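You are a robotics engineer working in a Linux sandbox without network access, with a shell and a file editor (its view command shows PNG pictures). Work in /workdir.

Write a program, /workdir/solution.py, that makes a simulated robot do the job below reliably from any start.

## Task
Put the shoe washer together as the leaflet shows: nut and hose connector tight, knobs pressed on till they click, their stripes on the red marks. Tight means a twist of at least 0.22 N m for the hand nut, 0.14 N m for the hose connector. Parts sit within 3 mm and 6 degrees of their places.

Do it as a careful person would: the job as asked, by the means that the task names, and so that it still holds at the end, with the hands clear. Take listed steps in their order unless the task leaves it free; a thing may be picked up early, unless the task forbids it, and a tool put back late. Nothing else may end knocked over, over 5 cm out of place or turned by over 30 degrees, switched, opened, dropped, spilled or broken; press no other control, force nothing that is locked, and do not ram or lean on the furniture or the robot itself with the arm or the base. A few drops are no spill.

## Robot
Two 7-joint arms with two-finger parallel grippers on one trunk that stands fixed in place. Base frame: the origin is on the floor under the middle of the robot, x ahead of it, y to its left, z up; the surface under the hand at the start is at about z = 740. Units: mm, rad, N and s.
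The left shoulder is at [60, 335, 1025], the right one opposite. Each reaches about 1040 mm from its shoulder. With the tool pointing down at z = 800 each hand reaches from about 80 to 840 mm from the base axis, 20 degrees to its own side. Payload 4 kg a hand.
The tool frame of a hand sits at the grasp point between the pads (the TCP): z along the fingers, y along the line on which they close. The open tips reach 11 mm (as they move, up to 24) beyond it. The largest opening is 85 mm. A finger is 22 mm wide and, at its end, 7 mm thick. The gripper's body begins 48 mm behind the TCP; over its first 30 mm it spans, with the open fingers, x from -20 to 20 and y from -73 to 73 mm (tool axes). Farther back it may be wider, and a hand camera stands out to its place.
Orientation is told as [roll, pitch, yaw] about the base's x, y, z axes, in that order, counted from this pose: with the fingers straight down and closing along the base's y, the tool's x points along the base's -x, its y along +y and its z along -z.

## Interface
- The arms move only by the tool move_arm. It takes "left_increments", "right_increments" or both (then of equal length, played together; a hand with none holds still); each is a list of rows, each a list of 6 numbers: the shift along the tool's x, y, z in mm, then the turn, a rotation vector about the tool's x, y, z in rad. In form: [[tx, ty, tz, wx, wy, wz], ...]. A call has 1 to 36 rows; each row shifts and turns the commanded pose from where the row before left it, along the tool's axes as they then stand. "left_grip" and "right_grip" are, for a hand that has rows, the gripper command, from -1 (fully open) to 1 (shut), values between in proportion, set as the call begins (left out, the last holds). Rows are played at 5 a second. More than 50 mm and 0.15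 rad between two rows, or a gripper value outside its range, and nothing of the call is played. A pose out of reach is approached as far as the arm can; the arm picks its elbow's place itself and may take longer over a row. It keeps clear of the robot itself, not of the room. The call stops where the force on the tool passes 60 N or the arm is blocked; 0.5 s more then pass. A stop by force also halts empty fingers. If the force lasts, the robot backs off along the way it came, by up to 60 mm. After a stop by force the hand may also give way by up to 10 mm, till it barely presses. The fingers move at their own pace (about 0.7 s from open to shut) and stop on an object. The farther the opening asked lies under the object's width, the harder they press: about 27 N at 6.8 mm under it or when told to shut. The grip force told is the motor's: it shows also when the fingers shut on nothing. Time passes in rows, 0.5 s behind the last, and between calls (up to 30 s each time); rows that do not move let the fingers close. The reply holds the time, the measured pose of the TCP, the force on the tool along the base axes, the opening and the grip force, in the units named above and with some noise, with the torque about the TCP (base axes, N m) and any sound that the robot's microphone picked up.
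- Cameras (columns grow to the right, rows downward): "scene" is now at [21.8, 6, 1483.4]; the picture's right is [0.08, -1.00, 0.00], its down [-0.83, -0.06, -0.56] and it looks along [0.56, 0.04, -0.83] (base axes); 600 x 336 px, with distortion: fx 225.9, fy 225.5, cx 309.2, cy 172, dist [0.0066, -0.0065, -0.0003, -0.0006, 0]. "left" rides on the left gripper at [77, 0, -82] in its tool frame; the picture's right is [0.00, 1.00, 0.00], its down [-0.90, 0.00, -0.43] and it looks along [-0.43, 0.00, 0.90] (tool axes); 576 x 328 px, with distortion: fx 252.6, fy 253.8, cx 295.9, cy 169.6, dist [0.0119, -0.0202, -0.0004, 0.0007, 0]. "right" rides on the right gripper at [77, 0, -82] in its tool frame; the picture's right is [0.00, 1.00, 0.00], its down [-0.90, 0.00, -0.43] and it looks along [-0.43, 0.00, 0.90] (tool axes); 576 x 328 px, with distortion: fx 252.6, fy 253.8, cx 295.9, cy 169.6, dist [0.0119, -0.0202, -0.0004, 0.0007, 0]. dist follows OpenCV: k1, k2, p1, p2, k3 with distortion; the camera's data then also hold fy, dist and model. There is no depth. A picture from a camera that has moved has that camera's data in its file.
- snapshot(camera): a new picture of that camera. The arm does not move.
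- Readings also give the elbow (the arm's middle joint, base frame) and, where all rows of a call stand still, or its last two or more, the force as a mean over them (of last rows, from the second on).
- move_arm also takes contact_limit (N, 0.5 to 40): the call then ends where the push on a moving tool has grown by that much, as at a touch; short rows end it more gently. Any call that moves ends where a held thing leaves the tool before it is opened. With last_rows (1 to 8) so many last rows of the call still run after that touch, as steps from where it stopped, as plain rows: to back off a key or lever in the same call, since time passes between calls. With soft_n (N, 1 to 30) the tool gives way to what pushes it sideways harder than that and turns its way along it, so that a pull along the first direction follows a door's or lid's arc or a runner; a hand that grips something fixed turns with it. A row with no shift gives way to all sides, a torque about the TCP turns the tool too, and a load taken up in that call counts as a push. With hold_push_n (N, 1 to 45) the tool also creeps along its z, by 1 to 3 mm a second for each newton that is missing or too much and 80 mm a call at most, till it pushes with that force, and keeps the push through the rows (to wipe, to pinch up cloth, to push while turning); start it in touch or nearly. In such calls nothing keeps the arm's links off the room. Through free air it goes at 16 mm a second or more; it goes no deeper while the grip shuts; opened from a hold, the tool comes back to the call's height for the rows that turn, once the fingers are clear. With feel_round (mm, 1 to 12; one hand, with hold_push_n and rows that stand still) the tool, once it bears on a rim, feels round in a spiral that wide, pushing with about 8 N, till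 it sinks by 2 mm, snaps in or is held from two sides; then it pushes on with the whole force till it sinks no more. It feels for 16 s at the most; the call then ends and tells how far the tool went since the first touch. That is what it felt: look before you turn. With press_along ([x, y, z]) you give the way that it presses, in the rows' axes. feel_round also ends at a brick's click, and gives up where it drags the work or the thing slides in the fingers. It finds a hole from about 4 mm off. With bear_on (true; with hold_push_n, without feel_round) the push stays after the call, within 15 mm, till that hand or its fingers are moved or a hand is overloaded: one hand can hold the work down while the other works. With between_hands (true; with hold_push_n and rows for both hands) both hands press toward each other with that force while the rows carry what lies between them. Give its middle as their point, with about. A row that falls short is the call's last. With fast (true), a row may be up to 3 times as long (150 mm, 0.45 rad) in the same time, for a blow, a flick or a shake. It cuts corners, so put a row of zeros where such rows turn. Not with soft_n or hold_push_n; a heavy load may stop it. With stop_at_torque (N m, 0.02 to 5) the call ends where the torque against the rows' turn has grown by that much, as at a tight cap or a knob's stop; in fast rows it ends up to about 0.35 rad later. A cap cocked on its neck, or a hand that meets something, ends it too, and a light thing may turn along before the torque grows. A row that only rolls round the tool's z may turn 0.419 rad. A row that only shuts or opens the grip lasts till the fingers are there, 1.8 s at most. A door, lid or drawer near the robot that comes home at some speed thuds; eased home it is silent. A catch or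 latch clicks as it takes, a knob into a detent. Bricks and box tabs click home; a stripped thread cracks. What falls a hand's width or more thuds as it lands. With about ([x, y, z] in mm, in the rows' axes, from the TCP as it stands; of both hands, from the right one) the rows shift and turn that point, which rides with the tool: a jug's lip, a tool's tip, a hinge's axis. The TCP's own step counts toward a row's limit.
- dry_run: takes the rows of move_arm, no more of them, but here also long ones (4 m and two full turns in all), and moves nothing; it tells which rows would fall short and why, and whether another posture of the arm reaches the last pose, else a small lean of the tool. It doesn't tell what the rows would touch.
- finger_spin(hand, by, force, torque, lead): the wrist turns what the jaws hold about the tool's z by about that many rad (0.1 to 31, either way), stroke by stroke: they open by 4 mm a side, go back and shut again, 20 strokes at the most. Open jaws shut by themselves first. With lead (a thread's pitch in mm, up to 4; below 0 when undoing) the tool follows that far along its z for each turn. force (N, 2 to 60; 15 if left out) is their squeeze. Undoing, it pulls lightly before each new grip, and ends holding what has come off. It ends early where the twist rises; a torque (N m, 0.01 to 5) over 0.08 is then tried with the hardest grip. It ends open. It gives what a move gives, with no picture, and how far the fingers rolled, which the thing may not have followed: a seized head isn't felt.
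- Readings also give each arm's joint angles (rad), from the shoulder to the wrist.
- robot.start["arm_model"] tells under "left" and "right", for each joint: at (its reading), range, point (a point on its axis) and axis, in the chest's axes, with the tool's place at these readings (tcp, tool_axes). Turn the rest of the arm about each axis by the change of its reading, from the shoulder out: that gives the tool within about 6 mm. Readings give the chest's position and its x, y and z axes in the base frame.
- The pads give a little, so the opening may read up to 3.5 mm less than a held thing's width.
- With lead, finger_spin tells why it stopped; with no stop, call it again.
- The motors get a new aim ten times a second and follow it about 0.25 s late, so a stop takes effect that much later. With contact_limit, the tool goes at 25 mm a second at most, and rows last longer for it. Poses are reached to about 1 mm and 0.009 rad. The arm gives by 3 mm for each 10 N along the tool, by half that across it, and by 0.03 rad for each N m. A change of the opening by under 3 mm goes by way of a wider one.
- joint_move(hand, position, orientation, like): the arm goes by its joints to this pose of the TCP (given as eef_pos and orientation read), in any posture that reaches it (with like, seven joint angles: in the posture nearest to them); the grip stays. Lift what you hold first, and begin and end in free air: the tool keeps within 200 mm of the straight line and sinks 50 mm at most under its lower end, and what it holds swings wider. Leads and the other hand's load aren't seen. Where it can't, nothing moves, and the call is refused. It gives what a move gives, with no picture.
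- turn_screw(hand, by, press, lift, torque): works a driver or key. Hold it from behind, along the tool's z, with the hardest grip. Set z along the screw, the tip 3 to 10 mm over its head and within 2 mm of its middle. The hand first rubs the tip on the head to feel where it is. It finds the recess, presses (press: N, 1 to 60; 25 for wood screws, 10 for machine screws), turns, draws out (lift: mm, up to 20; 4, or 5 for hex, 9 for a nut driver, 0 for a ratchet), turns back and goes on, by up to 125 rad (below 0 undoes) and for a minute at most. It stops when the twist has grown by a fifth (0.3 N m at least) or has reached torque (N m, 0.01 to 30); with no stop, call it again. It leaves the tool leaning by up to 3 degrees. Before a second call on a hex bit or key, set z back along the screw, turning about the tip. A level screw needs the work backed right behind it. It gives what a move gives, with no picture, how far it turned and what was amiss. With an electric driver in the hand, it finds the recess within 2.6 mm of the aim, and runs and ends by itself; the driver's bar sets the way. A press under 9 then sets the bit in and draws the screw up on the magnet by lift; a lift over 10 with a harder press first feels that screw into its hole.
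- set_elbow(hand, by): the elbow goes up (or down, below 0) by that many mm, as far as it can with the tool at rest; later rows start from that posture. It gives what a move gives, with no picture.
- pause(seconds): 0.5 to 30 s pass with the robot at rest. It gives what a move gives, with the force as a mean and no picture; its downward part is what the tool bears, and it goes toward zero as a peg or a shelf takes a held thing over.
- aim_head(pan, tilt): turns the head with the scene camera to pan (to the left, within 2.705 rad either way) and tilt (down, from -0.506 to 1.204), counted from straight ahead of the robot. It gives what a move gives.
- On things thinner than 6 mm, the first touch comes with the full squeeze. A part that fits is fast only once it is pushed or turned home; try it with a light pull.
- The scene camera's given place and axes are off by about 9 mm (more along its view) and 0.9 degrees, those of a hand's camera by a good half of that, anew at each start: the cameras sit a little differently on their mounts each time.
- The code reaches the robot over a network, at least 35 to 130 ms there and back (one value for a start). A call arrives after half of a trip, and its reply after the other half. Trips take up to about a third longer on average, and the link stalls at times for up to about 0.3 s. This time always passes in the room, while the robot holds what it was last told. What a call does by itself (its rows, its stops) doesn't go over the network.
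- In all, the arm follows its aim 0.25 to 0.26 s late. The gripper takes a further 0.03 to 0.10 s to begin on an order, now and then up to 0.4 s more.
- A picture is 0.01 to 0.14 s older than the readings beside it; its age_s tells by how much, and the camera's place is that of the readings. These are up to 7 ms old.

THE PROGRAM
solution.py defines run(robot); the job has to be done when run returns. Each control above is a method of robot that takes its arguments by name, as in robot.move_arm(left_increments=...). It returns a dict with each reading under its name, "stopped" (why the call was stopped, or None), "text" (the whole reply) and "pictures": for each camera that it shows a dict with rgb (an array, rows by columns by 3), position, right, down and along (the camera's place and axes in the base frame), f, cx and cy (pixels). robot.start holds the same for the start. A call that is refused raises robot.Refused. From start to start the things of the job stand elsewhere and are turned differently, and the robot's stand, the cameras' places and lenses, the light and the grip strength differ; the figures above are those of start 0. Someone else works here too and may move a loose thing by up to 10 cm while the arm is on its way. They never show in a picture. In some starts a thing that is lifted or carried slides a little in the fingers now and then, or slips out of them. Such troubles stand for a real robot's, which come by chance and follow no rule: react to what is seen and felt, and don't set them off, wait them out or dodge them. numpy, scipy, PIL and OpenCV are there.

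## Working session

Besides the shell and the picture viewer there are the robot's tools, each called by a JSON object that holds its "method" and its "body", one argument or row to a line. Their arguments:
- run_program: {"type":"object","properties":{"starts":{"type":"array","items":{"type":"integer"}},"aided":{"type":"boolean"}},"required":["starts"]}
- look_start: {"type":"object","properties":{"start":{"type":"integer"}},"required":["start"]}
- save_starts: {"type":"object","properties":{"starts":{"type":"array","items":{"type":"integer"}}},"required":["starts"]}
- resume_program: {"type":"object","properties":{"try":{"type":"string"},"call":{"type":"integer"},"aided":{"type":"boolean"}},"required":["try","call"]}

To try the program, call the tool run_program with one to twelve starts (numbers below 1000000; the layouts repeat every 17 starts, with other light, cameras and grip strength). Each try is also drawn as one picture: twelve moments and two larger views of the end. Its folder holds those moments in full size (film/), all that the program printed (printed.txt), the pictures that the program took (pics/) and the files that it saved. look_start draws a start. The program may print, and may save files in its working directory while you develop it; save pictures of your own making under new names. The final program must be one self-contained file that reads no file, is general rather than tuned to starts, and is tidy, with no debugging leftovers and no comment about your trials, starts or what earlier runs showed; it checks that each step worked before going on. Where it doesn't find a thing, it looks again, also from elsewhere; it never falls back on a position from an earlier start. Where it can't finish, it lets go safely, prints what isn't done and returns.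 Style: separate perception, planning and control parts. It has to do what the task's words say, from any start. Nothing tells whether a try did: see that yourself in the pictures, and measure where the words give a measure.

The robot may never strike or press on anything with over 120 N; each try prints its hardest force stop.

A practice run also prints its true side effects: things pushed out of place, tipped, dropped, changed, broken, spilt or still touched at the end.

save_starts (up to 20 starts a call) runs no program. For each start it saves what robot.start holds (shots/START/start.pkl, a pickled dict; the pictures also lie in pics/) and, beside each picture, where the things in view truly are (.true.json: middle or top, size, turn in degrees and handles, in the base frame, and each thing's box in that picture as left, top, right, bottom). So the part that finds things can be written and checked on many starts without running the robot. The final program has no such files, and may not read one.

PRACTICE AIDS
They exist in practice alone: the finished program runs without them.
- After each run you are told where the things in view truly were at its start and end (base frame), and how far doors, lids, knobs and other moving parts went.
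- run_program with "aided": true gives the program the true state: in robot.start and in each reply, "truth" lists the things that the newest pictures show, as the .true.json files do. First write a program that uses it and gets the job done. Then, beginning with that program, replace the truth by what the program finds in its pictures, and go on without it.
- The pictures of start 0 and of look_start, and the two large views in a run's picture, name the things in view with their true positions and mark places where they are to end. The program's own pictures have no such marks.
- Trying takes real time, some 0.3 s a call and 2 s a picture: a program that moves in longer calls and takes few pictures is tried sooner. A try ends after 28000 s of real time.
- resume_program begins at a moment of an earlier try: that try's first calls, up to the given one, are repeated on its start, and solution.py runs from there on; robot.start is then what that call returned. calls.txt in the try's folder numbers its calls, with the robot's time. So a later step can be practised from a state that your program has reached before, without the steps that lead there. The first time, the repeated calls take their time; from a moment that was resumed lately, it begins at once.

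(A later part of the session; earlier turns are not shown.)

```bash
cd /workdir; cat src/60_grasps.py src/70_hand.py
```

```text
# ======================================================================================
# Planning: grasps and placings
# ======================================================================================

HOVER = 90.0            # the hand takes its last look from this far above a grasp
ABOVE_MOUTH = 16.0      # a part is brought this far above where it goes in
RELEASE = 9.0           # the fingers open by this much to let go
MOST_DROP = 65.0        # the farthest that a part may slide down the spindle by itself
PARKED_HAND = (block("finger", (-130, 130), (-130, 130), (-30, 500)),)


def hold(pads, spin, tilt, width, bite, cost=0.0):
    """A grip with a point between the pads, `bite` short of their tips: the tool's pose, the width and a cost."""
    return shift(*pads) @ downward(spin, tilt) @ shift(z=bite - finger_tip(width)), width, cost


def end_holds(kind):
    """Grips from above on a part's hub, body or tab, which leave it free to be put in."""
    bite = 8.0 if kind.is_long else 6.0
    tilts = deg([14, 27, 37, 46, 55, *((66,) if kind.is_long else ())])
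    for number, tilt in itertools.product(range(kind.facets), (0, *tilts, *-tilts)):
        spin, width = 2 * np.pi * number / kind.facets, kind.widths[number % len(kind.widths)]
        pads = np.array([*kind.grip_at, kind.tip_floor + bite * np.cos(tilt) + PAD_HALF * abs(np.sin(tilt))])
        across_corners = len(kind.widths) > 1 and abs(wrap(spin, np.pi / 2)) > 0.1
        # A tab that lies on the table can't be gripped as deep as its middle.
        for short in (0, 3, 6, 8.5) if kind.is_long and abs(tilt) > 0.75 else (0,):
            yield hold(pads + apply(turn(z=spin), (short * np.sign(tilt), 0, 0)), spin, tilt, width, bite,
                       short / 12 + across_corners)


def side_holds(kind):
    """Grips across a long part, to lay it elsewhere: from its two edges, its back and its front."""
    back = kind.solids[1].outer.outline[:, 1].max()
    sides = ((2 * back, 3), (40, 12 - back), (2 * back, 3), (22, back - 6))     # width, and how deep the tips go
    for (number, (width, depth)), tilt, height in itertools.product(enumerate(sides), deg([72, 90, 108]), (55, 85, 115)):
        pads = apply(turn(z=number * np.pi / 2), (8 * np.sin(tilt) + PAD_HALF * abs(np.cos(tilt)) - depth, 0, height))
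        yield hold(pads, number * np.pi / 2, tilt, width, 8, abs(height - 85) / 100)
        yield hold(pads, number * np.pi / 2 + np.pi, -tilt, width, 8, abs(height - 85) / 100)


def tumbled_holds(kind):
    """Grips on a small part that has fallen over, to lay it elsewhere: from its underside, and across its two ends."""
    middle = shift(z=kind.height / 2)
    for tool, width, cost in end_holds(kind):
        yield middle @ turn(x=np.pi) @ inverse(middle) @ tool, width, cost
    for spin, tilt in itertools.product((0, np.pi), np.arange(24) * np.pi / 12):
        tool, width, cost = hold((0, 0, 0), spin, tilt, kind.height, 6, 0.5)
        yield middle @ turn(x=np.pi / 2) @ tool, width, cost


@lru_cache
def holds_on(kind):
    """All grips on a part, as tables of the tool's poses in its frame, of widths and of costs."""
    more = side_holds(kind) if kind.is_long else tumbled_holds(kind) if kind.tumbles else ()
    return [np.array(column) for column in zip(*end_holds(kind), *more)]


def lifted(tools, lifts):
    """Tool poses raised by each of the lifts, as steeply as what is between the fingers lets them."""
    closing = tools[..., :3, 1]
    poses = np.repeat(tools[..., None, :, :], len(lifts), axis=-3)
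    poses[..., :3, 3] += unit(UP - closing * closing[..., 2:])[..., None, :] * np.array(lifts, float)[:, None]
    return poses


def slant(tools):
    """Angle between the fingers and straight down."""
    return np.arccos(np.clip(-tools[..., 2, 2], -1, 1))


def pick_costs(arm, bodies, tools, width):
    """The cost of gripping at each tool pose (inf where it can't be done), and the opening to come with."""
    costs, openings = np.full(len(tools), np.inf), np.zeros(len(tools))
    ways = lifted(tools, (0, 12, 25, 42, 64, HOVER))
    strain = arm.strain(ways).max(1)
    able = np.flatnonzero((strain < 0.9) & (slant(tools) < deg(60)))
    able = able[Room(arm, [], width).heights(tools[able]) > 1] if len(able) else able
    for spare, penalty in ((22, 0.0), (11, 0.35)) if len(able) else ():
        room = Room(arm, bodies, width + spare).clearance(ways[able]).min(1)
        cost = np.where(room > 1.5, penalty + ramp(room, 20, 0) + 1.5 * ramp(room, 5, 1.5), np.inf)
        better = cost < costs[able]
        costs[able[better]], openings[able[better]] = cost[better], width + spare
    return costs + strain + 1.2 * slant(tools) + 2 * abs(tools[:, 2, 1]), openings


def place_costs(arm, bodies, seat, tools, width):
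    """The cost of bringing a part home with each tool pose, and how far above it the hand must let go."""
    costs, drops = np.full(len(tools), np.inf), np.zeros(len(tools))
    top = max(seat.entry + ABOVE_MOUTH, 50)
    lifts = np.linspace(top, 0, int(top / (9 if seat.way == "slide" else 25)) + 2)
    ways = lifted(tools, lifts)
    if seat.way == "screw":     # the hand needs room for its strokes
        ways = np.concatenate([ways, turned(tools[:, None], -0.45), turned(tools[:, None], 0.45)], axis=1)
    strain = arm.strain(ways).max(1)
    able = np.flatnonzero((strain < 0.9) & (slant(tools) < deg(60 if seat.way == "rest" else 52)))
    if len(able):
        room = np.minimum.accumulate(Room(arm, bodies, width + RELEASE).clearance(ways[able]), axis=1)
        if seat.way == "slide":
            last = np.maximum(np.sum(room > 4, axis=1) - 1, 0)
            room, drops[able] = room[np.arange(len(able)), last], lifts[last]
        else:
            room = room[:, -1]
        fits = (room > 1) & (drops[able] <= min(MOST_DROP, max(SPINDLE_TOP - 20 - seat.pose[2, 3], 0)))
        tightness = 2 * ramp(room, ROOMY, 1) if seat.way == "rest" else 0.5 * ramp(room, 12, 1)
        costs[able] = np.where(fits, tightness + drops[able] / 70, np.inf)
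    return costs + strain + 1.2 * slant(tools), drops


def tabulate(costs_of, tools, widths):
    """Applies a cost function to a table of tool poses, once for each pose that differs and a width at a time."""
    widths, results = np.broadcast_to(widths, tools.shape[:-2]), np.zeros((2, *tools.shape[:-2]))
    for width in np.unique(widths):
        chosen = tools[widths == width]
        _, firsts, copies = np.unique(chosen.round(2).reshape(-1, 16) + 0.0, return_index=True, return_inverse=True, axis=0)
        results[:, widths == width] = np.array(costs_of(chosen[firsts], width))[:, copies.ravel()]
    return results


@dataclass
class Plan:
    """How an arm is to pick a part up so that it can put it in a seat."""
    cost: float
    arm: Arm
    part: Part
    seat: Seat
    tool: np.ndarray
    width: float
    opening: float

    @property
    def hover(self):
        return lifted(self.tool, [HOVER])[0]


@dataclass
class Placing:
    """How the part in a hand is to go into a seat."""
    cost: float
    seat: Seat
    goal: np.ndarray    # the part's pose in the washer's frame
    drop: float


class Planner:
    """Chooses among arms, grasps and seats for the scene as it is known now."""

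    def __init__(self, scene, arms):
        self.scene, self.arms = scene, arms
        self.refused = []   # plans that turned out not to work

    def obstacles(self, arm, *without):
        parked = [Body(PARKED_HAND, frame(other.rest[:3, 3])) for other in self.arms if other is not arm]
        return [*self.scene.bodies(*without), *parked]

    def is_refused(self, arm, tools):
        """Which tool poses are like those of an arm's plans that didn't work."""
        unlike = [norm((tools - plan.tool)[..., :3, 3]) / 40 + norm(norm((tools - plan.tool)[..., :3, :3])) / 0.55
                  for plan in self.refused if plan.arm is arm]
        return np.any(np.less(unlike, 1), axis=0)

    def plans(self, parts, seats, arms=None, near=None):
        """All workable plans, the cheapest first; `near` is a tool pose to stay close to."""
        found = []
        for arm, part in itertools.product(arms or self.arms, parts):
            holds, widths, costs = holds_on(part.kind)
            bodies, tools = self.obstacles(arm, part), part.pose @ holds
            picks, openings = tabulate(partial(pick_costs, arm, bodies), tools, widths)
            costs = costs + picks + 0.8 * ramp(-arm.sign * part.middle[1], 0, 300)
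            if near is not None:
                costs += 0.6 * norm(norm(tools[:, :3, :3] - near[:3, :3])) + norm((tools - near)[:, :3, 3]) / 60
            able = np.flatnonzero(np.isfinite(costs) & ~self.is_refused(arm, tools))
            for seat in seats if len(able) else ():
                homes = self.scene.washer @ seat.goals @ holds[able, None]
                places = tabulate(partial(place_costs, arm, bodies, seat), homes, widths[able, None])[0].min(1)
                found += [Plan(costs[at] + place, arm, part, seat, tools[at], widths[at], openings[at])
                          for at, place in zip(able, places) if np.isfinite(place)]
        return sorted(found, key=lambda plan: plan.cost)

    def direct_plans(self, seats):
        """Plans for the next part of a step, shared out so that awkward parts get the easy seats."""
        # A small part that has fallen over is stood up first, since it is measured best that way.
        parts = [part for part in self.scene.parts(seats[0].kind) if not part.kind.tumbles or lean(part.pose) < 0.5]
        plans = self.plans(parts, seats)
        costs = np.full((len(parts), len(seats)), 30.0)
        for plan in plans[::-1]:
            costs[parts.index(plan.part), seats.index(plan.seat)] = plan.cost
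        pairs = {(parts[row], seats[column]) for row, column in zip(*linear_sum_assignment(costs))}
        return sorted(plans, key=lambda plan: (plan.part, plan.seat) not in pairs)

    def relay_plans(self, seats):
        """Plans to put a part elsewhere on the table, for when no grasp takes it from where it is to a seat."""
        parts = self.scene.parts(seats[0].kind)
        standing = self._relays(parts, False, lambda part: self.plans([part], seats))
        if standing and standing[0].cost < 4:
            return standing
        return [*self._relays([part for part in parts if lean(part.pose) > 0.2], True, self._ways_to_stand), *standing]

    def _ways_to_stand(self, part):
        return self.plans([part], self._rests(part.kind, np.eye(4), [np.r_[part.middle[:2], TABLE_HEIGHT]]))

    def _relays(self, parts, lying, plans_from):
        """Plans to stand or lay one of the parts where there are plans to go on with, the cheapest in all first."""
        found = sorted((plan for part, arm in itertools.product(parts, self.arms)
                        for plan in self.plans([part], self.resting_places(arm, part, lying), [arm])), key=lambda plan: plan.cost)
        onward = {}
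        for plan in found:
            if plan.seat not in onward and len(onward) < 40 and np.isfinite(list(onward.values())).sum() < 12:
                with self.scene.without(plan.part):
                    plans = plans_from(Part(plan.part.kind, self.scene.washer @ plan.seat.pose))
                onward[plan.seat] = plans[0].cost if plans else np.inf
        return sorted((plan for plan in found if onward.get(plan.seat, np.inf) < np.inf), key=lambda plan: plan.cost + onward[plan.seat])

    def placings(self, arm, load, width, seats, near):
        """The ways to put a held part in one of the seats, the cheapest first."""
        found = []
        for seat in seats:
            tools = self.scene.washer @ seat.goals @ inverse(load.pose)
            costs, drops = place_costs(arm, self.obstacles(arm), seat, tools, width)
            costs += 0.1 * abs(arm.roll(tools) - arm.roll(near))
            found += [Placing(cost, seat, goal, drop) for cost, goal, drop in zip(costs, seat.goals, drops) if np.isfinite(cost)]
        return sorted(found, key=lambda placing: placing.cost)

    def resting_places(self, arm, part, lying=False):
        """Free places on the table, as seats, where an arm may stand or lay a part; the handiest first."""
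        attitude = np.eye(4)
        if lying:
            along = part.pose[:3, 2]
            attitude = swing(along, unit(along * (1, 1, 0) + 1e-3 * part.pose[:3, 1])) @ frame(rotation=part.pose[:3, :3]) @ shift(z=-part.kind.height / 2)
            attitude = raised(attitude, -Part(part.kind, attitude).bounds[0][2])
        spots = apply(self.scene.table.pose, list(itertools.product(range(-255, 200, 30), range(-495, 496, 30), [0])))
        column = spots[:, None] + np.array([15, 60, 120, 180])[:, None] * UP
        room = np.min([body.distance(column) for body in self.scene.bodies(part)], axis=(0, 2)) - part.kind.patch
        handy = arm.shoulder[:2] + (470, -30 * arm.sign)
        costs = norm(spots[:, :2] - handy) / 250 + 2 * ramp(room, 130 if lying else 90, 25) + np.where(room < 25, np.inf, 0)
        chosen = []
        for spot in spots[np.argsort(costs)[:np.isfinite(costs).sum()]]:
            if len(chosen) < 6 and all(norm(spot - other) > 75 for other in chosen):
                chosen.append(spot)
        with self.scene.without(part):
            return self._rests(part.kind, attitude, chosen)

    def _rests(self, kind, attitude, spots):
        """Seats at spots on the table for a part in an attitude, in each of the headings that leave room round it."""
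        seats, bodies = [], self.scene.bodies()
        for spot, angle in itertools.product(spots, np.arange(8) * np.pi / 4):
            pose = frame(spot) @ turn(z=angle) @ attitude
            balls = apply(pose, kind.spheres[:, :3])
            if all(body.distance(balls).min() > 25 for body in bodies):
                pose = inverse(self.scene.washer) @ pose
                seats.append(Seat(kind, pose, "rest", pose[2, 3] + 40))
        return seats
# ======================================================================================
# Control: a hand
# ======================================================================================

class Setback(Exception):
    """Something didn't go as planned; the step is to be tried anew."""


class OutOfReach(Setback):
    """The arm fell short of a pose."""


class Hand:
    """Moves one hand and keeps its readings."""

    def __init__(self, robot, side):
        self.robot, self.side, self.arm = robot, side, Arm(side, robot.start)
        self.camera, self.heard = Camera(), ""
        self.load, self.width = None, FULL_OPENING      # the held part, in the tool's frame, and the opening asked for
        self._read(robot.start)
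        self.aim = self.pose

    def _read(self, reply):
        def reading(name):
            return np.array(reply[f"{self.side}_{name}"], float)

        self.orientation, self.joints, self.elbow = reading("orientation"), reading("joint angles"), reading("elbow")
        self.pose = frame(reading("eef_pos"), Rotation.from_euler("xyz", self.orientation).as_matrix()) @ downward()
        self.force = reading("mean force" if f"{self.side}_mean force" in reply else "ft_force")
        self.torque, self.opening = reading("wrist_torque"), float(reading("opening"))
        self.heard += str(reply.get("heard") or "")
        CLOCK[0] = float(reply["time"]); CLOCK[1] += 1  #DEBUG
        CLOCK[3] = self.joints  #DEBUG
        if CLOCK[0] > CAP[0]: CAP[0] = 1e9; raise Unfinished("time cap")  #DEBUG
        if reply.get("heard"): note("HEARD", None, what=reply["heard"])  #DEBUG

    @property
    def winding(self):
        """How far the first joint has swung away from the hand's bearing."""
        return abs(self.joints[0] - self.arm.posture(self.pose)[0])

    def _rows(self, poses):
        return [step_between(before, after).tolist() for before, after in zip([self.aim, *poses], poses)]

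    def can_follow(self, poses):
        """Asks the robot whether the arm, as it stands, gets along a way."""
        stride = int(np.ceil(len(poses) / 36))
        try:
            reply = self.robot.dry_run(**{f"{self.side}_increments": self._rows(poses[::-1][::stride][::-1])})
        except self.robot.Refused as refusal:  #NAME
            note("dry run refused", None, why=refusal)  #DEBUG
            return False
        CLOCK[1] += 1  #DEBUG
        if "fall short" in reply["text"]: note("dry run", poses[-1], text=reply["text"][:400].replace("\n", " "))  #DEBUG
        return "fall short" not in reply["text"]

    def follow(self, poses, still=0, opening=None, touching=False, **limits):
        """Goes through poses, a row each; True if a limit on force or torque ended it early."""
        poses = [*poses]
        poses += [poses[-1] if poses else self.aim] * still
        if opening is not None and opening != self.width:
            self.width = opening
            limits[f"{self.side}_grip"] = float(np.clip(1 - 2 * opening / FULL_OPENING, -1, 1))
        for first in range(0, len(poses), 36):
            chunk = poses[first:first + 36]
            reply = self.robot.move_arm(**{f"{self.side}_increments": self._rows(chunk)}, **limits)
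            self._read(reply)
            stop, short = reply["stopped"] or "", any("out of reach" in name for name in reply)
            if stop and "asked" not in stop or short: note("STOP", self.pose, text=reply["text"][:300].replace("\n", " "))  #DEBUG
            self.aim = self.pose if stop or short else chunk[-1]
            if self.load is not None and ("left the tool" in stop or self.opening < 7):
                kind, self.load = self.load.kind, None
                raise Setback(f"the {kind.name} left the fingers")
            if "asked" in stop or "left the tool" in stop:
                return True
            if short and gap(self.pose, chunk[-1])[0] > 4 and "force" not in stop:
                raise OutOfReach("a pose was out of reach")
            if stop:
                raise Setback(stop)
        if not touching and norm(self.force) < 3:
            self.aim = blend(self.aim, self.pose, 0.5)
        return False

    def go(self, pose, pace=30.0, **options):
        return self.follow(line(self.aim, pose, pace), **options)

    def settle(self, pose, point=(0, 0, 0), within=0.5):
        """Goes to a pose, and corrects till a point in the tool's frame is where it should be."""
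        for _ in range(4):
            self.go(pose, 20, still=1)
            if norm((apply(self.pose, point) - apply(pose, point)) * (1, 1, 0.4)) < within:
                break

    def ease_wrist(self):
        """Turns the last joint half way back from its end, near which the tool's pose doesn't tell how it is wound."""
        self.go(self.aim @ turn(z=-self.arm.sign * self.joints[6] / 2))

    def lift_elbow(self):
        """Raises an elbow that has sunk, since the ways are planned for one that is up."""
        sag = self.arm.joints(self.pose[:3, 3], self.pose[:3, 2])[1][2] - self.elbow[2]
        if sag > 50 and self.elbow[2] < self.arm.shoulder[2] + 220:
            with suppress(self.robot.Refused):
                self._read(self.robot.set_elbow(hand=self.side, by=float(sag)))
            note("ELBOW", None, sag=sag, now=self.elbow, q=self.joints)  #DEBUG

    def take_posture(self):
        """Brings the arm to its usual posture, with the tool ending where it is; False if it can't."""
        try:
            self._read(self.robot.joint_move(hand=self.side, position=self.pose[:3, 3].tolist(),
                                             orientation=self.orientation.tolist(), like=self.arm.posture(self.pose)))
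        except self.robot.Refused as refusal:  #NAME
            note("joint move refused", None, why=refusal)  #DEBUG
            return False
        self.aim = self.pose
        return self.winding < 1

    def rise(self, height, **options):
        """Draws the fingers off whatever is between them."""
        return self.go(lifted(self.aim, [height])[0], 20, **options)

    def grip(self, opening):
        self.follow([], still=1, opening=opening, touching=True)

    def let_go(self):
        self.load = None
        self.grip(min(round(self.opening) + RELEASE, FULL_OPENING))
        self.aim = self.pose

    def view(self, picture):
        return View(picture, self.camera, self.pose, [Body(finger_solids(round(self.opening)), self.pose)])

    def look(self):
        CLOCK[1] += 1  #DEBUG
        return self.view(self.robot.snapshot(camera=self.side)["pictures"][self.side])
```

```bash
cd /workdir; cat src/75_fitting.py
```

```text
# ======================================================================================
# Control: putting a held part in
# ======================================================================================

LINE_UP = 6.0   # a part is lined up this far above its place, which allows for its having slid in the fingers
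# Shifts and turns to try in turn when a part meets the rim of its place.
NUDGES = [nudge((x, y, 0, 0, 0, angle)) for x, y, angle in (
    (0, 0, 0), (0.9, 0, 0.05), (-0.9, 0, -0.05), (0, 0.9, -0.05), (0, -0.9, 0.05),
    (1.4, 1.4, 0), (-1.4, -1.4, 0), (-1.4, 1.4, 0), (1.4, -1.4, 0))]


class Site:
    """A held part's way into its seat.  Heights are those of the part above the seat."""

    def __init__(self, hand, washer, placing):
        self.hand, self.seat, self.drop = hand, placing.seat, placing.drop
        self.home, self.hold, self.width = washer @ placing.goal, hand.load.pose, hand.opening
        self.offset = np.eye(4)

    def tool(self, height, offset=None):
        return raised(self.home @ (self.offset if offset is None else offset), height) @ inverse(self.hold)

    @property
    def height(self):
        return (self.hand.pose @ self.hold - self.home)[2, 3]

    @property
    def push(self):
        """The force on the part's underside, in the seat's axes; across a long part the wrist's torque tells it best."""
        lever = self.hand.pose[:3, :3] @ self.hold[:3, 3] / 1000
        return (self.hand.force + 2 * np.cross(self.hand.torque, lever) / (lever @ lever)) / 3 @ self.home[:3, :3]

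    def give_way(self, rate):
        """Shifts the way in to the side that the hand is pushed to, by `rate` mm for each N."""
        self.offset = shift(*self.hand.force * (rate, rate, 0) @ self.home[:3, :3]) @ self.offset

    def line_up(self, height, offset):
        """Holds the part at a height over the seat; from lower down it is first drawn straight up."""
        self.offset = offset
        if self.height < height - 3:
            self.hand.go(raised(self.hand.aim, height - self.height), 20)
        self.hand.settle(self.tool(height), self.hold[:3, 3])

    def lower(self, height, force):
        """Lowers the part to a height or till it pushes with a force; True for the latter."""
        touched = self.hand.go(self.tool(height), 12, still=2, touching=True, contact_limit=force)
        note("lower", None, to=height, at=self.height, touched=touched, F=self.hand.force, M=self.hand.torque, off=step_between(self.home, self.hand.pose @ self.hold) * (1, 1, 1, 57, 57, 57))  #DEBUG
        return touched

    def meet(self, height):
        """Lowers the part till it bears lightly on something; True if that is below a height."""
        return any(self.lower(-8, 3) and self.height < height for _ in range(2))


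def slide_on(site):
    """Threads a part on the spindle and takes it down as far as the hand can go."""
    square = SPINDLE_TOP - site.seat.pose[2, 3]
    turns = [turn(z=angle) for angle in (0.25, -0.25, 0.5, -0.5, 0.78)] if site.seat.kind.symmetry else []
    for offset in (*NUDGES[:5], *turns, *NUDGES[5:]):
        site.line_up(site.seat.entry + LINE_UP, offset)
        for _ in range(4):
            if not site.lower(site.drop - 1, 6) or site.height < site.drop + 3:
                return True
            if site.height > square - 6:
                break
            site.give_way(0.15)
        else:
            return site.height < MOST_DROP
    return False


def set_in_holder(site):
    """Lowers a part into a holder till it stands."""
    for offset in NUDGES:
        site.line_up(site.seat.entry + LINE_UP, offset)
        if site.meet(site.seat.entry - 4):
            return True
    return False


def set_on_table(site):
    site.line_up(15, np.eye(4))
    site.lower(-10, 3)
    return True


def press_on(site):
    """Presses a knob on its shaft till it clicks, or else holds against a light pull."""
    hand = site.hand

    def clicked():
        return "snap" in hand.heard or "click" in hand.heard

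    for offset in NUDGES:
        site.line_up(site.seat.entry + LINE_UP, offset @ turn(z=-heading(offset)))
        hand.heard = ""
        site.lower(-3, 9)
        if site.height > 7 and not clicked():
            continue
        for _ in range(3):
            if not clicked():
                site.lower(-10, 12)
        pressed = site.height
        hand.go(site.tool(pressed), touching=True)
        if clicked() or hand.go(site.tool(pressed + 5), 3, touching=True, contact_limit=2.5) and site.height < pressed + 3:
            return True
    return False


def rail_offset(kind, out, along, skew, lead):
    """A plate shifted outward and along the wall, and turned off it about its leading edge."""
    edge = shift(-20 * lead, kind.solids[1].middle[1])
    return shift(-along * lead, out) @ edge @ turn(z=-skew * lead) @ inverse(edge)


def lay_against_rail(site, height, lead, more):
    """Swings a plate over a rail's lips, edge first, till it bears lightly on the slot's back and side.

    Gives how much farther out than expected the back was felt, or None if it wasn't.
    """
    hand, kind = site.hand, site.seat.kind
    way = ((-2, -2.5 - more, 0.21), (0.5, -2.5 - more, 0.21), (0.5, -0.5, 0.21), (0.5, 1.8 + more, 0.21),
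           (0.5, 1.8 + more, 0.14), (1, 1.8 + more, 0.07), (1, 1.8 + more, 0), (2, 1.5 + more, 0))
    hand.follow([site.tool(height, rail_offset(kind, *step, lead)) for step in way], still=2, touching=True)
    out, felt = 2.0, False
    for _ in range(3):
        inward = -site.push[1]
        felt = felt or inward > 0.3
        note("laid", None, out=out, push=site.push, F=hand.force, M=hand.torque)  #DEBUG
        if 0.5 < inward < 2.2:
            break
        out += 1.5 if inward < 1 else -1.0
        hand.go(site.tool(height, rail_offset(kind, out, 1.5 + more, 0, lead)), still=2, touching=True)
    site.offset = rail_offset(kind, out - 0.5, 1 + more, 0, lead)
    return out - 2 if felt else None


def held_by_lips(site):
    """Tries with a light pull toward the spindle whether a plate that is down in a rail is behind its lips."""
    hand, height = site.hand, site.height
    hand.go(site.tool(height + 3), still=1, touching=True)
    held = hand.go(site.tool(height + 3, shift(y=-5.5) @ site.offset), 0.7, touching=True, contact_limit=2)
    note("pull", None, held=held, F=hand.force @ site.home[:3, :3], off=step_between(site.home, hand.pose @ site.hold)[:3], start=site.offset[:2, 3])  #DEBUG
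    hand.go(site.tool(height), still=1, touching=True)
    return held


def slot_in(site):
    """Slides a plate into its rail.

    The slot has next to no play, but its back and sides stand higher than its lips.  So the plate is
    brought over the lips, laid against back and side, and only then lowered.
    """
    gate = RAIL_TOP - 2.3 - RAIL_FOOT
    for lead, more in ((1, 0), (-1, 1.5), (1, 1.5), (-1, 0.8)):
        site.line_up(gate + 10, rail_offset(site.seat.kind, -4 - more, -2.5 - more, 0.21, lead))
        if site.lower(gate, 3):
            gate = site.height + 3 if more else gate    # on the lips already: it has slid in the fingers
            continue
        farther = lay_against_rail(site, gate, lead, more)
        if farther is None:     # it has tipped in the fingers
            return False
        if site.lower(gate - 11, 5):
            continue
        site.offset = shift(y=farther / 2)
        if site.lower(gate - 35, 6) or site.push[1] < -3.3:
            continue
        for _ in range(4):
            site.offset = site.offset @ turn(z=0.1 * site.hand.torque[2])
            if not site.lower(-3, 7) or site.height < 7:
                return (site.height < 3 or site.meet(7)) and held_by_lips(site)
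            site.give_way(0.12)
    return False


class Thread:
    """Turns a part on a thread, stroke by stroke, about the upright through it."""

    def __init__(self, site, room):
        self.site, self.hand = site, site.hand
        self.height, self.angle = max(site.height - 0.5, 0), 0.0
        self.low, self.high = (self._free_angle(room, way) for way in (-1, 1))

    def tool(self, angle, height):
        return self.site.tool(height, self.site.offset @ turn(z=angle))

    def _free_angle(self, room, way):
        """How far the hand can turn one way, with the part both up and down."""
        angles = way * np.arange(0.1, 2.5, 0.1)
        poses = np.array([[self.tool(angle, height) for height in (self.height, 0)] for angle in angles])
        rolls = room.arm.roll(poses[:, 0])
        free = (room.arm.strain(poses).max(1) < 0.9) & (room.clearance(poses).min(1) > 1)
        free &= abs(np.diff(rolls, prepend=room.arm.roll(self.tool(0, 0)))) < 1
        count = int(np.cumprod(free).sum())
        while count > 4 and not self.hand.can_follow(poses[:count, 0]):
            count = count * 2 // 3
        return angles[max(count, 4) - 1]

    def _turn_to(self, end, pace, lead, **options):
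        """Turns by `pace` a row and sinks by `lead` a turn; True if a limit stopped it."""
        def height(angle):
            return max(0, self.height + lead * (angle - self.angle) / (2 * np.pi))

        angles = np.linspace(self.angle, end, int(abs(end - self.angle) / pace) + 2)[1:]
        stopped = self.hand.follow([self.tool(angle, height(angle)) for angle in angles], touching=True, **options)
        if stopped:
            middle = (self.angle + end) / 2
            end = middle + heading(self.hand.pose @ inverse(self.tool(middle, 0)))
        self.height, self.angle = height(end), end
        return stopped

    def twist(self):
        """The twist with which the part resists being turned home, in N m."""
        arm = (self.hand.pose - self.site.home)[:3, 3] / 1000
        return (self.hand.torque + np.cross(arm, self.hand.force))[2]

    def stroke(self):
        """Turns to the end of the hand's range; True if the part began to resist."""
        return self._turn_to(self.low, 0.14, self.site.seat.lead, stop_at_torque=0.1)

    def regrip(self):
        """Lets go, turns back by whole facets of the part, and grips again."""
        facet = 2 * np.pi / self.site.seat.kind.facets
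        self.site.give_way(0.1)
        self.hand.let_go()
        self._turn_to(self.angle + max((self.high - self.angle) // facet, 1) * facet, 0.3, 0, still=1, fast=True)
        self.hand.aim = self.hand.pose
        self.hand.go(self.tool(self.angle, self.height))
        self.hand.grip(0)

    def tighten(self):
        """Turns on by small steps; True once the twist that is wanted is reached."""
        seat, twist = self.site.seat, 0.0
        while self.angle > self.low - 0.05:
            self._turn_to(self.angle - (0.1 if twist < 0.5 * seat.twist else 0.05), 0.14, seat.lead, still=1)
            twist = self.twist()
            note("tighten", None, angle=self.angle, z=self.site.height, twist=twist, F=self.hand.force)  #DEBUG
            if seat.twist < twist < seat.twist + 0.08:
                self.hand.follow([], still=1, touching=True)
                twist = (twist + self.twist()) / 2
                note("again", None, twist=twist)  #DEBUG
            if twist > seat.twist:
                return True
            if twist < 0.06:
                break
        return False


def screw_home(site, room):
    """Turns a part that is on its thread till it is tight; True if it got so."""
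    hand = site.hand
    thread, hand.load = Thread(site, room), None
    left = 2 * np.pi * (2 + 1.5 * site.seat.travel / site.seat.lead)
    note("thread", None, low=thread.low, high=thread.high, height=thread.height)  #DEBUG
    while left > 0 and hand.opening > site.width - 6:
        start = thread.angle
        resisted = thread.stroke()
        note("stroke", None, resisted=resisted, angle=thread.angle, height=thread.height, z=site.height, F=hand.force, M=hand.torque, w=hand.opening)  #DEBUG
        if resisted and thread.tighten():
            return True
        left -= max(start - thread.angle, 0.5)
        if thread.angle < thread.low + 0.3:
            thread.regrip()
    return False


def set_on_thread(site):
    """Lowers a part over its stud till it bears on the thread."""
    for offset in NUDGES:
        site.line_up(site.seat.entry + LINE_UP, offset)
        if site.meet(site.seat.entry - 2.5):
            return True
    return False


FITTINGS = {"slide": slide_on, "screw": set_on_thread, "rail": slot_in, "click": press_on, "set": set_in_holder,
            "rest": set_on_table}
```

```bash
cd /workdir; cat src/80_job.py; cat dev/debug.py; cat dev/jl.py
```

```text
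# ======================================================================================
# Control: the job
# ======================================================================================

class Unfinished(Exception):
    """The job can't go on."""


class Job:
    SURVEY_FLOOR = 285.0    # nothing on the table is as high as this
    PERCH_FLOOR = 345.0     # from here a move by the joints can't sink to anything

    def __init__(self, robot):
        self.hands = [Hand(robot, side) for side in SIDES]
        self.first_views = [hand.view(robot.start["pictures"][hand.side]) for hand in self.hands]
        for view in self.first_views:
            view.camera.balance([view])
        self.scene = Scene(locate_washer(self.first_views))
        self.planner = Planner(self.scene, [hand.arm for hand in self.hands])
        self.pending = None     # the site at which a part may have been left unchecked

    # ---- moving about

    def room(self, hand, opening=None):
        return Room(hand.arm, self.planner.obstacles(hand.arm), max(hand.opening, opening or 0), hand.load)

    def drive(self, hand, pose, opening=None, onward=()):
        """Takes a hand to a pose, if there is a way and the arm can also go `onward` from there."""
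        hand.lift_elbow()
        for way in itertools.islice(self.room(hand, opening).routes(hand.aim, pose), 4):
            if hand.can_follow([*way, *onward]):
                with suppress(OutOfReach):
                    hand.follow(way, still=1, opening=opening)
                    hand.lift_elbow()
                    return True
                break
        note("no way", pose, side=hand.side, q=hand.joints)  #DEBUG
        return False

    def unwind(self, hand):
        """Brings an arm that has swung round its shoulder back to its usual posture, high above the table."""
        note("UNWIND", hand.pose, side=hand.side, q=hand.joints)  #DEBUG
        for perch in hand.arm.perches(hand.aim):
            if self.drive(hand, raised(perch, self.PERCH_FLOOR - self.room(hand).heights(perch)[0])) and hand.take_posture():
                note("unwound", hand.pose, q=hand.joints)  #DEBUG
                return

    def travel(self, hand, pose, opening=None, onward=()):
        """Like `drive`, but with the other hand out of the way and the arm's posture looked after."""
        for other in self.hands:
            if other is not hand and pose is not hand.arm.rest:
                self.park(other)
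        if hand.winding > 1.5:
            self.unwind(hand)
        arrived = self.drive(hand, pose, opening, onward)
        if hand.winding > 1.5 and (len(onward) or not arrived) or hand.joints[1] < 0.1 and not arrived:
            self.unwind(hand)
            arrived = self.drive(hand, pose, opening, onward)
        return arrived

    def park(self, hand):
        if gap(hand.aim, hand.arm.rest)[0] > 20 and not self.travel(hand, hand.arm.rest):
            raise Setback(f"the {hand.side} hand found no way to its rest")

    # ---- looking

    def look_at(self, target, distance, hands=None, **wishes):
        """A view of a point, by the first of the hands that can take one; None if none can."""
        side = np.sign(target[1])
        for hand in hands or sorted(self.hands, key=lambda hand: norm(hand.aim[:2, 3] - target[:2]) - 300 * side * hand.arm.sign):
            for pose in viewpoints(self.room(hand, FULL_OPENING), target, distance, hand.aim, **wishes)[:9:2]:
                if self.travel(hand, pose, FULL_OPENING if hand.load is None and hand.aim[2, 3] > TABLE_HEIGHT + 280 else None):
                    view = hand.look()
                    keep(self, hand, "at")  #DEBUG
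                    return view
        return None

    def look_round(self, target, distance, count=2, **wishes):
        """Views of a point from several directions."""
        views = []
        for _ in range(count):
            view = self.look_at(target, distance, earlier=[view.eye for view in views], **wishes)
            views += [view] if view else []
        return views

    def study_washer(self, hand):
        """Views of the tub from three sides, by which a camera is calibrated and the washer measured."""
        for _ in range(3):
            target = self.scene.washer[:3, 3] + 150 * UP
            views = [self.look_at(target, 290, [hand], roll=roll, wish=apply(turn(z=side) @ turn(y=0.4), UP), floor=self.SURVEY_FLOOR)
                     for roll, side in ((1.7, 4.2), (0, 2.1), (-1.7, 0))]
            views = [view for view in views if view]
            fit = calibrate(views, locate_rails(views, self.scene.washer)) if len(views) > 1 else None
            note("calibrated", fit and fit.pose, share=fit and fit.share)  #DEBUG
            if fit and fit.share > 0.8:
                self.scene.washer = fit.pose
                return views
            hand.camera.mount = np.eye(4)
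            wide = self.look_round(np.array([480, 0, TABLE_HEIGHT]), 520, hands=[hand], floor=self.SURVEY_FLOOR)
            self.scene.washer = locate_washer([*wide, *self.first_views])
        raise Unfinished("the washer wasn't found")

    def survey(self, hand, offset=(0, 0), roll=None):
        """Views of a hand's side of the table."""
        middle, across = self.scene.washer[:3, 3] + (*offset, 0), (215, 430, 640) if hand.side == "left" else (-50, -270, -480)
        spots = [(x, y) for number, y in enumerate(across) for x in (230, 30, -160)[::(-1) ** number]]
        views = [self.look_at(middle + (x, y, 0), 450, [hand], roll=roll, floor=self.SURVEY_FLOOR) for x, y in spots]
        return [view for view in views if view]

    def get_bearings(self):
        for hand in self.hands:
            hand.ease_wrist()
            self.park(hand)
        tub_views, views = [], []
        for hand in self.hands:
            tub_views += self.study_washer(hand)
            own = self.survey(hand)
            hand.camera.balance(own)
            views += own
        self.scene.orient(views, tub_views)
        self.scene.seek_missing(views)
        self.search(views=views)

    def search_rounds(self, place):
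        """Batches of views: round a place, into and behind the washer, then twice over the whole table."""
        middle = self.scene.washer[:3, 3]
        if place is not None:
            yield self.look_round(np.r_[place[:2], TABLE_HEIGHT + 40], 400, 3)
        yield [*self.look_round(middle + 60 * UP, 400),
               *(view for y in (-110, 130) for view in self.look_round(middle + (330, y, 0), 420, 1))]
        for offset, roll in (((50, 40), 1.6), ((-40, -50), -1.6)):
            for hand in self.hands:
                yield self.survey(hand, offset, roll)

    def search(self, place=None, views=()):
        """Looks for the missing parts, from more and more places."""
        rounds, views = self.search_rounds(place), [*views]
        while self.scene.missing():
            note("SEARCH", None, missing=[kind.name for kind in self.scene.missing()], place=place)  #DEBUG
            fresh = next(rounds, None)
            if fresh is None:
                return
            views += fresh
            self.scene.forget_gone(fresh)
            self.scene.seek_missing(views)

    def inspect(self, part):
        """Takes a close look at a part from two sides, and seeks it if it isn't there."""
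        place, views = part.middle, self.look_round(part.middle, 290 if part.kind.is_long else 240)
        if views:
            self.scene.reassess(part, views)
        if part not in self.scene.loose:
            self.scene.seek_missing(views)
            self.search(place, views)

    # ---- picking up

    def choose(self, seats):
        """The plans for the next part of a step."""
        kind = seats[0].kind
        for _ in range(2):
            if len(self.scene.parts(kind)) < len(seats):
                self.search()
            for _ in range(2 * len(seats)):
                unsure = [part for part in self.scene.parts(kind) if not part.views and not self.scene.stands_free(part)]
                if unsure:
                    self.inspect(unsure[0])
            if self.scene.parts(kind):
                break
        else:
            raise Unfinished(f"no {kind.name} was found")
        plans = self.planner.direct_plans(seats) or self.planner.relay_plans(seats)
        if not plans:
            self.planner.refused.clear()
            for part in self.scene.parts(kind):
                self.inspect(part)
            raise Setback(f"no {kind.name} can be gripped")
        return plans

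    def approach(self, plans):
        """Takes a hand over the first of the plans that its arm really reaches."""
        untried = (plan for plan in plans if not self.planner.is_refused(plan.arm, plan.tool))
        for plan in itertools.islice(untried, 8):
            hand = next(hand for hand in self.hands if hand.arm is plan.arm)
            self.planner.refused.append(plan)
            if self.travel(hand, plan.hover, plan.opening, [plan.tool]):
                return hand, self.planner.refused.pop()
        raise Setback("no way leads to the part")

    def pick_up(self, seats):
        """Grips a part for one of the seats; gives the hand and the seat."""
        hand, plan = self.approach(self.choose(seats))
        part = plan.part
        for _ in range(3):
            note("plan " + part.kind.name, plan.tool, side=hand.side, cost=plan.cost, slant=np.degrees(slant(plan.tool)), opening=plan.opening, seat=plan.seat.pose[:3, 3], way=plan.seat.way)  #DEBUG
            view, seen_from = hand.look(), hand.pose
            keep(self, hand, "hover")  #DEBUG
            if not self.scene.confirm(part, view):
                self.inspect(part)
                raise Setback(f"the {part.kind.name} wasn't where it had been")
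            for gone in self.scene.forget_gone([view], but=part):
                self.search(gone.middle, [view])
            hand, plan = self.approach(self.planner.plans([part], [plan.seat], [hand.arm], plan.tool))
            if gap(seen_from, hand.pose)[0] < 40 and not self.scene.missing():
                break
        self.planner.refused.append(plan)   # till the part is in its seat, so that a grasp that fails isn't repeated
        self.grasp(hand, plan)
        return hand, plan.seat

    def grasp(self, hand, plan):
        part = plan.part
        hand.settle(lifted(plan.tool, [30])[0], within=0.8)
        blocked = hand.go(plan.tool, 12, still=1, contact_limit=5) and gap(hand.pose, plan.tool)[0] > 3
        if not blocked:
            error = step_between(plan.tool, hand.pose) * (1, 0, 1, 0, 1, 0)
            hand.grip(0)
        note("grip", None, blocked=blocked, opening=hand.opening, width=plan.width, F=hand.force, M=hand.torque, off=step_between(plan.tool, hand.pose) * (1, 1, 1, 57, 57, 57))  #DEBUG
        if blocked or abs(hand.opening - plan.width) > 4.5:
            hand.grip(plan.opening)
            hand.go(plan.hover, 20)
            self.inspect(part)
            raise Setback(f"the fingers missed the {part.kind.name}")
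        hand.load = Part(part.kind, inverse(plan.tool @ nudge(error)) @ part.pose)
        self.scene.loose.remove(part)

    # ---- putting in

    def carry(self, hand, seats, margin):
        """Brings the held part over one of the seats, measures both, and gives the way in."""
        for _ in range(3):
            placings = self.planner.placings(hand.arm, hand.load, hand.opening, seats, hand.aim)
            for placing in placings[:12:1 + len(placings) // 8]:
                site = Site(hand, self.scene.washer, placing)
                if self.travel(hand, site.tool(placing.seat.entry + ABOVE_MOUTH), onward=[site.tool(placing.drop)]):
                    break
            else:
                return None
            view, held = hand.look(), Part(hand.load.kind, hand.pose @ hand.load.pose)
            keep(self, hand, "held")  #DEBUG
            seen = fit_held(view, held, hand.pose, self.scene.bodies(), margin)
            note("held " + held.kind.name, None, slip=step_between(np.eye(4), inverse(hand.pose) @ seen @ inverse(hand.load.pose)) * (1, 1, 1, 57, 57, 57), slant=np.degrees(slant(hand.pose)), drop=placing.drop, w=hand.opening, q=hand.joints)  #DEBUG
            hand.load.pose = inverse(hand.pose) @ seen
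            if placing.seat.way != "rest":
                self.scene.track_washer(view, [Part(held.kind, seen)])
            site = Site(hand, self.scene.washer, placing)
            cost, site.drop = (result[0] for result in place_costs(
                hand.arm, self.planner.obstacles(hand.arm), placing.seat, site.tool(0)[None], hand.opening))
            if np.isfinite(cost) and gap(held.pose, seen)[1] < 0.06:
                return site
        return None

    def put_in(self, hand, seats):
        """Puts the held part in one of the seats; False if it is still in the hand."""
        for margin in (0.35, 0.08):     # at first the grasp is trusted, then rather the picture
            site = self.carry(hand, seats, margin)
            if site is None:
                return False
            self.pending = None if site.seat.way in ("screw", "rest") else site
            if FITTINGS[site.seat.way](site):
                self.finish(hand, site)
                return True
            hand.go(site.tool(site.seat.entry + ABOVE_MOUTH), 12)
            self.pending = None
        return False

    def finish(self, hand, site):
        """Tightens a part that is on a thread, lets go of it, draws back and checks that it stayed."""
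        seat = site.seat
        if seat.way == "rest":
            self.scene.loose.append(Part(seat.kind, site.home))
        elif seat.way != "screw" or screw_home(site, Room(hand.arm, self.planner.obstacles(hand.arm), hand.opening + RELEASE)):
            self.pending = site
        else:
            self.scene.loose.append(Part(seat.kind, raised(site.home, seat.travel / 2)))
            raise Setback(f"the {seat.kind.name} didn't draw tight")
        hand.let_go()
        hand.rise(max(HOVER, seat.entry + 50 - site.height), still=1)
        if self.pending and not self.accept_pending():
            raise Setback(f"the {seat.kind.name} isn't in its place")

    def accept_pending(self):
        """Counts the pending site's seat as filled if its part is seen in it; a knob is first turned to its mark."""
        site = self.pending
        seat, hand = site.seat, site.hand
        self.scene.filled[seat] = inverse(self.scene.washer) @ turned(site.home, heading(site.offset))
        error = self.check_seat(seat, hand)
        for _ in range(3 if seat.way == "click" else 0):
            if in_place(error) and abs(error[5]) > deg(2):
                self.twist_knob(site, -error[5])
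                error = self.check_seat(seat, hand)
        if not in_place(error):
            del self.scene.filled[seat]
        self.pending = None
        return in_place(error)

    def check_seat(self, seat, hand):
        """How far a part is off its seat; if one view says that it is off, more are taken."""
        views, likeness = [hand.look()], 0.3 if seat.way == "rail" else 0.15
        keep(self, hand, "seated")  #DEBUG
        self.scene.track_washer(views[0])
        error = self.scene.seat_error(seat, views, likeness)
        if not in_place(error):
            top = apply(self.scene.washer @ self.scene.filled[seat], (0, 0, seat.kind.height))
            error = self.scene.seat_error(seat, [*views, *self.look_round(top, 260, hands=[hand])], likeness)
        return error

    def twist_knob(self, site, angle):
        """Turns a knob that is on its shaft."""
        hand = site.hand
        if not self.travel(hand, site.tool(40), site.width + 14):
            raise Setback("no way leads to the knob")
        hand.go(site.tool(0), 12, still=1, contact_limit=5)
        hand.grip(0)
        site.offset = site.offset @ turn(z=angle)
        hand.go(site.tool(0), still=2, touching=True)
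        hand.let_go()
        hand.rise(HOVER, still=1)

    def put_down(self, hand):
        """Stands or lays the held part on the table, or failing that lets go of it as low as the hand can get."""
        held = Part(hand.load.kind, hand.pose @ hand.load.pose)
        if not any(self.put_in(hand, self.planner.resting_places(hand.arm, held, lying)) for lying in (False, True)):
            hand.go(raised(hand.aim, -self.room(hand).heights(hand.aim)[0]), 12, contact_limit=3)
            hand.let_go()

    # ---- the whole

    def fill_one(self, seats):
        hand, seat = self.pick_up(seats)
        gripped, goal = hand.aim, inverse(self.scene.washer) @ hand.pose @ hand.load.pose
        if hand.rise(8, contact_limit=10):
            hand.go(gripped, touching=True)
            if seat.way == "screw" and norm((goal - seat.pose)[:2, 3]) < 4:
                self.finish(hand, Site(hand, self.scene.washer, Placing(0, seat, turned(seat.pose, heading(goal)), 0)))
                return
            hand.let_go()
            raise Setback(f"the {seat.kind.name} is held fast")
        hand.rise(62)
        if not self.put_in(hand, [seat]) and not (len(seats) > 1 and self.put_in(hand, seats)):
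            raise Setback(f"the {seat.kind.name} didn't go in")
        self.planner.refused.clear()

    def free(self, hand):
        """Lifts a hand clear of whatever it is at; unless it carries a part, it lets go first."""
        if hand.load is None and hand.width < hand.opening - 2:
            hand.let_go()
        if self.room(hand).clearance(hand.aim) < 10:
            hand.rise(60, contact_limit=12)

    def recover(self):
        """Frees the hands, lifts them clear and finds what has gone astray."""
        for hand in self.hands:
            if gap(hand.aim, hand.arm.rest)[0] > 20:
                self.free(hand)
                place = hand.pose[:3, 3]
                if hand.load is not None:
                    self.put_down(hand)
                if self.pending:
                    self.accept_pending()
                self.search(place)

    def fill(self, step):
        """Fills the seats of one of the leaflet's steps."""
        tries, upset = 14 + 4 * len(step), False
        tries = 7 + 3 * len(step)  #DEBUG
        while upset or self.scene.vacant(step):
            if tries == 0: note("SKIP STEP"); self.recover(); self.scene.filled.update({seat: seat.pose for seat in self.scene.vacant(step)}); SKIPPED.append(step); return  #DEBUG
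            if tries == 0:
                raise Unfinished(f"the {step[0].kind.name} couldn't be fitted")
            tries -= 1
            try:
                if upset:
                    self.recover()
                    upset = False
                else:
                    self.fill_one(self.scene.vacant(step))
            except Setback as setback:
                print(f"Trying again: {setback}.")
                upset = True

    def check_all(self):
        """Looks the washer over, and takes the parts that are no longer in place off the list."""
        views = self.look_round(apply(self.scene.washer, (60, 0, TUB_TOP)), 330, 3)
        for view in views:
            self.scene.track_washer(view)
        for seat in [seat for seat in self.scene.filled if seat.way != "slide"]:
            if self.scene.seat_error(seat, views) is None:
                del self.scene.filled[seat]

    def assemble(self):
        self.get_bearings()
        for _ in range(2):
            for step in self.scene.steps:
                self.fill(step)
            self.check_all()
            if SKIPPED: return  #DEBUG
            if not self.scene.vacant():
                break

    def withdraw(self):
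        """Ends with empty hands, clear of everything."""
        for hand in self.hands:
            for _ in range(3):
                try:
                    if hand.load is not None:
                        self.put_down(hand)
                    self.free(hand)
                    self.park(hand)
                    break
                except Setback as setback:
                    print(f"Withdrawing: {setback}.")


def in_place(error):
    return error is not None and norm(error[:2]) < 2.7 and abs(error[2]) < 4


def run(robot):
    job = Job(robot)
    try:
        job.assemble()
    except (Unfinished, Setback, robot.Refused) as reason:
        print(f"Stopping: {reason}.")
    job.withdraw()
    vacant = job.scene.vacant()
    print("Not fitted: " + ", ".join(seat.kind.name for seat in vacant) + "." if vacant else "The shoe washer is together.")
import pickle as _pickle, time as _time
CLOCK=[0.0,0,0,None]; CAP=[3000]; VIEWLOG=[]; SKIPPED=[]; _T0=_time.time()
def _f(v):
    if isinstance(v,(float,np.floating)): return f'{v:.2f}'
    if isinstance(v,np.ndarray) or isinstance(v,(list,tuple)): return '['+' '.join(_f(x) for x in v)+']'
    return str(v)
def note(tag,pose=None,**kw):
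    p='' if pose is None else f'@{np.round(pose[:3,3],1).tolist()} yaw {np.degrees(heading(pose)):.1f} lean {np.degrees(lean(pose)):.0f}'
    print(f't{CLOCK[0]:.0f} r{_time.time()-_T0:.0f} c{CLOCK[1]} p{CLOCK[2]}',tag,p,' '.join(f'{k}={_f(v)}' for k,v in kw.items()),flush=True)
def keep(job,hand,tag):
    s=job.scene; CLOCK[2]+=1
    VIEWLOG.append(dict(tag=tag,side=hand.side,pose=hand.pose,opening=hand.opening,camera=(hand.camera.mount,hand.camera.cast,hand.camera.level),washer=s.washer,
        table=s.table and s.table.pose,furniture=[b.pose for b in s.furniture],loose=[(p.kind.name,p.pose) for p in s.loose],fitted=[(p.kind.name,p.pose) for p in s.fitted()],
        load=hand.load and (hand.load.kind.name,hand.load.pose),call=CLOCK[1],joints=hand.joints))
    _pickle.dump(VIEWLOG,open('log.pkl','wb'))
from ds import *
def rdir(run,start=None): return glob.glob(f'/workdir/runs/{int(run):03d}_start{"*" if start is None else start}')[0]
class Log:
    def __init__(s,run,start=None):
        s.d=rdir(run,start); s.log=pickle.load(open(s.d+'/log.pkl','rb'))
        s.fs=[f for f in sorted(glob.glob(s.d+'/pics/*.json'),key=lambda f:int(f.split('/')[-1].split('_')[0])) if '/000_' not in f and 'true' not in f]
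        s.fs=s.fs[len(s.fs)-len(s.log):] if len(s.fs)>len(s.log) else s.fs
    def view(s,p,cam=None):
        """p counts from 1, as in the notes"""
        e=s.log[p-1]; f=s.fs[p-1]; pic=json.load(open(f)); pic['rgb']=cv2.imread(f[:-4]+'png')[:,:,::-1].copy()
        v=View(pic,cam or Camera(*e['camera']),e['pose'],[Body(finger_solids(round(e['opening'])),e['pose'])]); v.name=f"{p}{e['side'][0]} {e['tag']}"; v.side=e['side']; v.tool=e['pose']; return v
    def views(s,ps,at=None):
        """with the cameras as they were at picture `at`"""
        cams={}
        for e in s.log[:at or max(ps)]: cams[e['side']]=Camera(*e['camera'])
        return [s.view(p,cams[s.log[p-1]['side']]) for p in ps]
    def scene(s,p):
        e=s.log[p-1]; sc=Scene(e['washer'])
        if e['table'] is not None:
            sc.table=Body(TABLE,e['table']); sc.furniture=[Body(k,q) for k,q in zip((WALL,SHEET,STAND,RACK,RACK),e['furniture'])]
        sc.loose=[Part(KINDS[k],q) for k,q in e['loose']]
        for k,q in e['fitted']:
            loc=inverse(e['washer'])@q
            seat=min((t for t in sc.vacant() if t.kind is KINDS[k]),key=lambda t:norm((t.pose-loc)[:3,3])); sc.filled[seat]=loc
        return sc
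    def load(s,p):
        e=s.log[p-1]; return e['load'] and Part(KINDS[e['load'][0]],e['pose']@e['load'][1])
    def show(s,ps,s_=1,cols=3,gain=1.3,draw=True,box='all'):
        ims=[]
        for p in ps:
            sc=s.scene(p); b=[Body(WASHER,sc.washer),*sc.loose,*sc.fitted(),*([s.load(p)] if s.load(p) else [])] if draw else []
            ims.append(overlay(s.view(p),b,box,s_,gain))
        grid(ims,cols)
```

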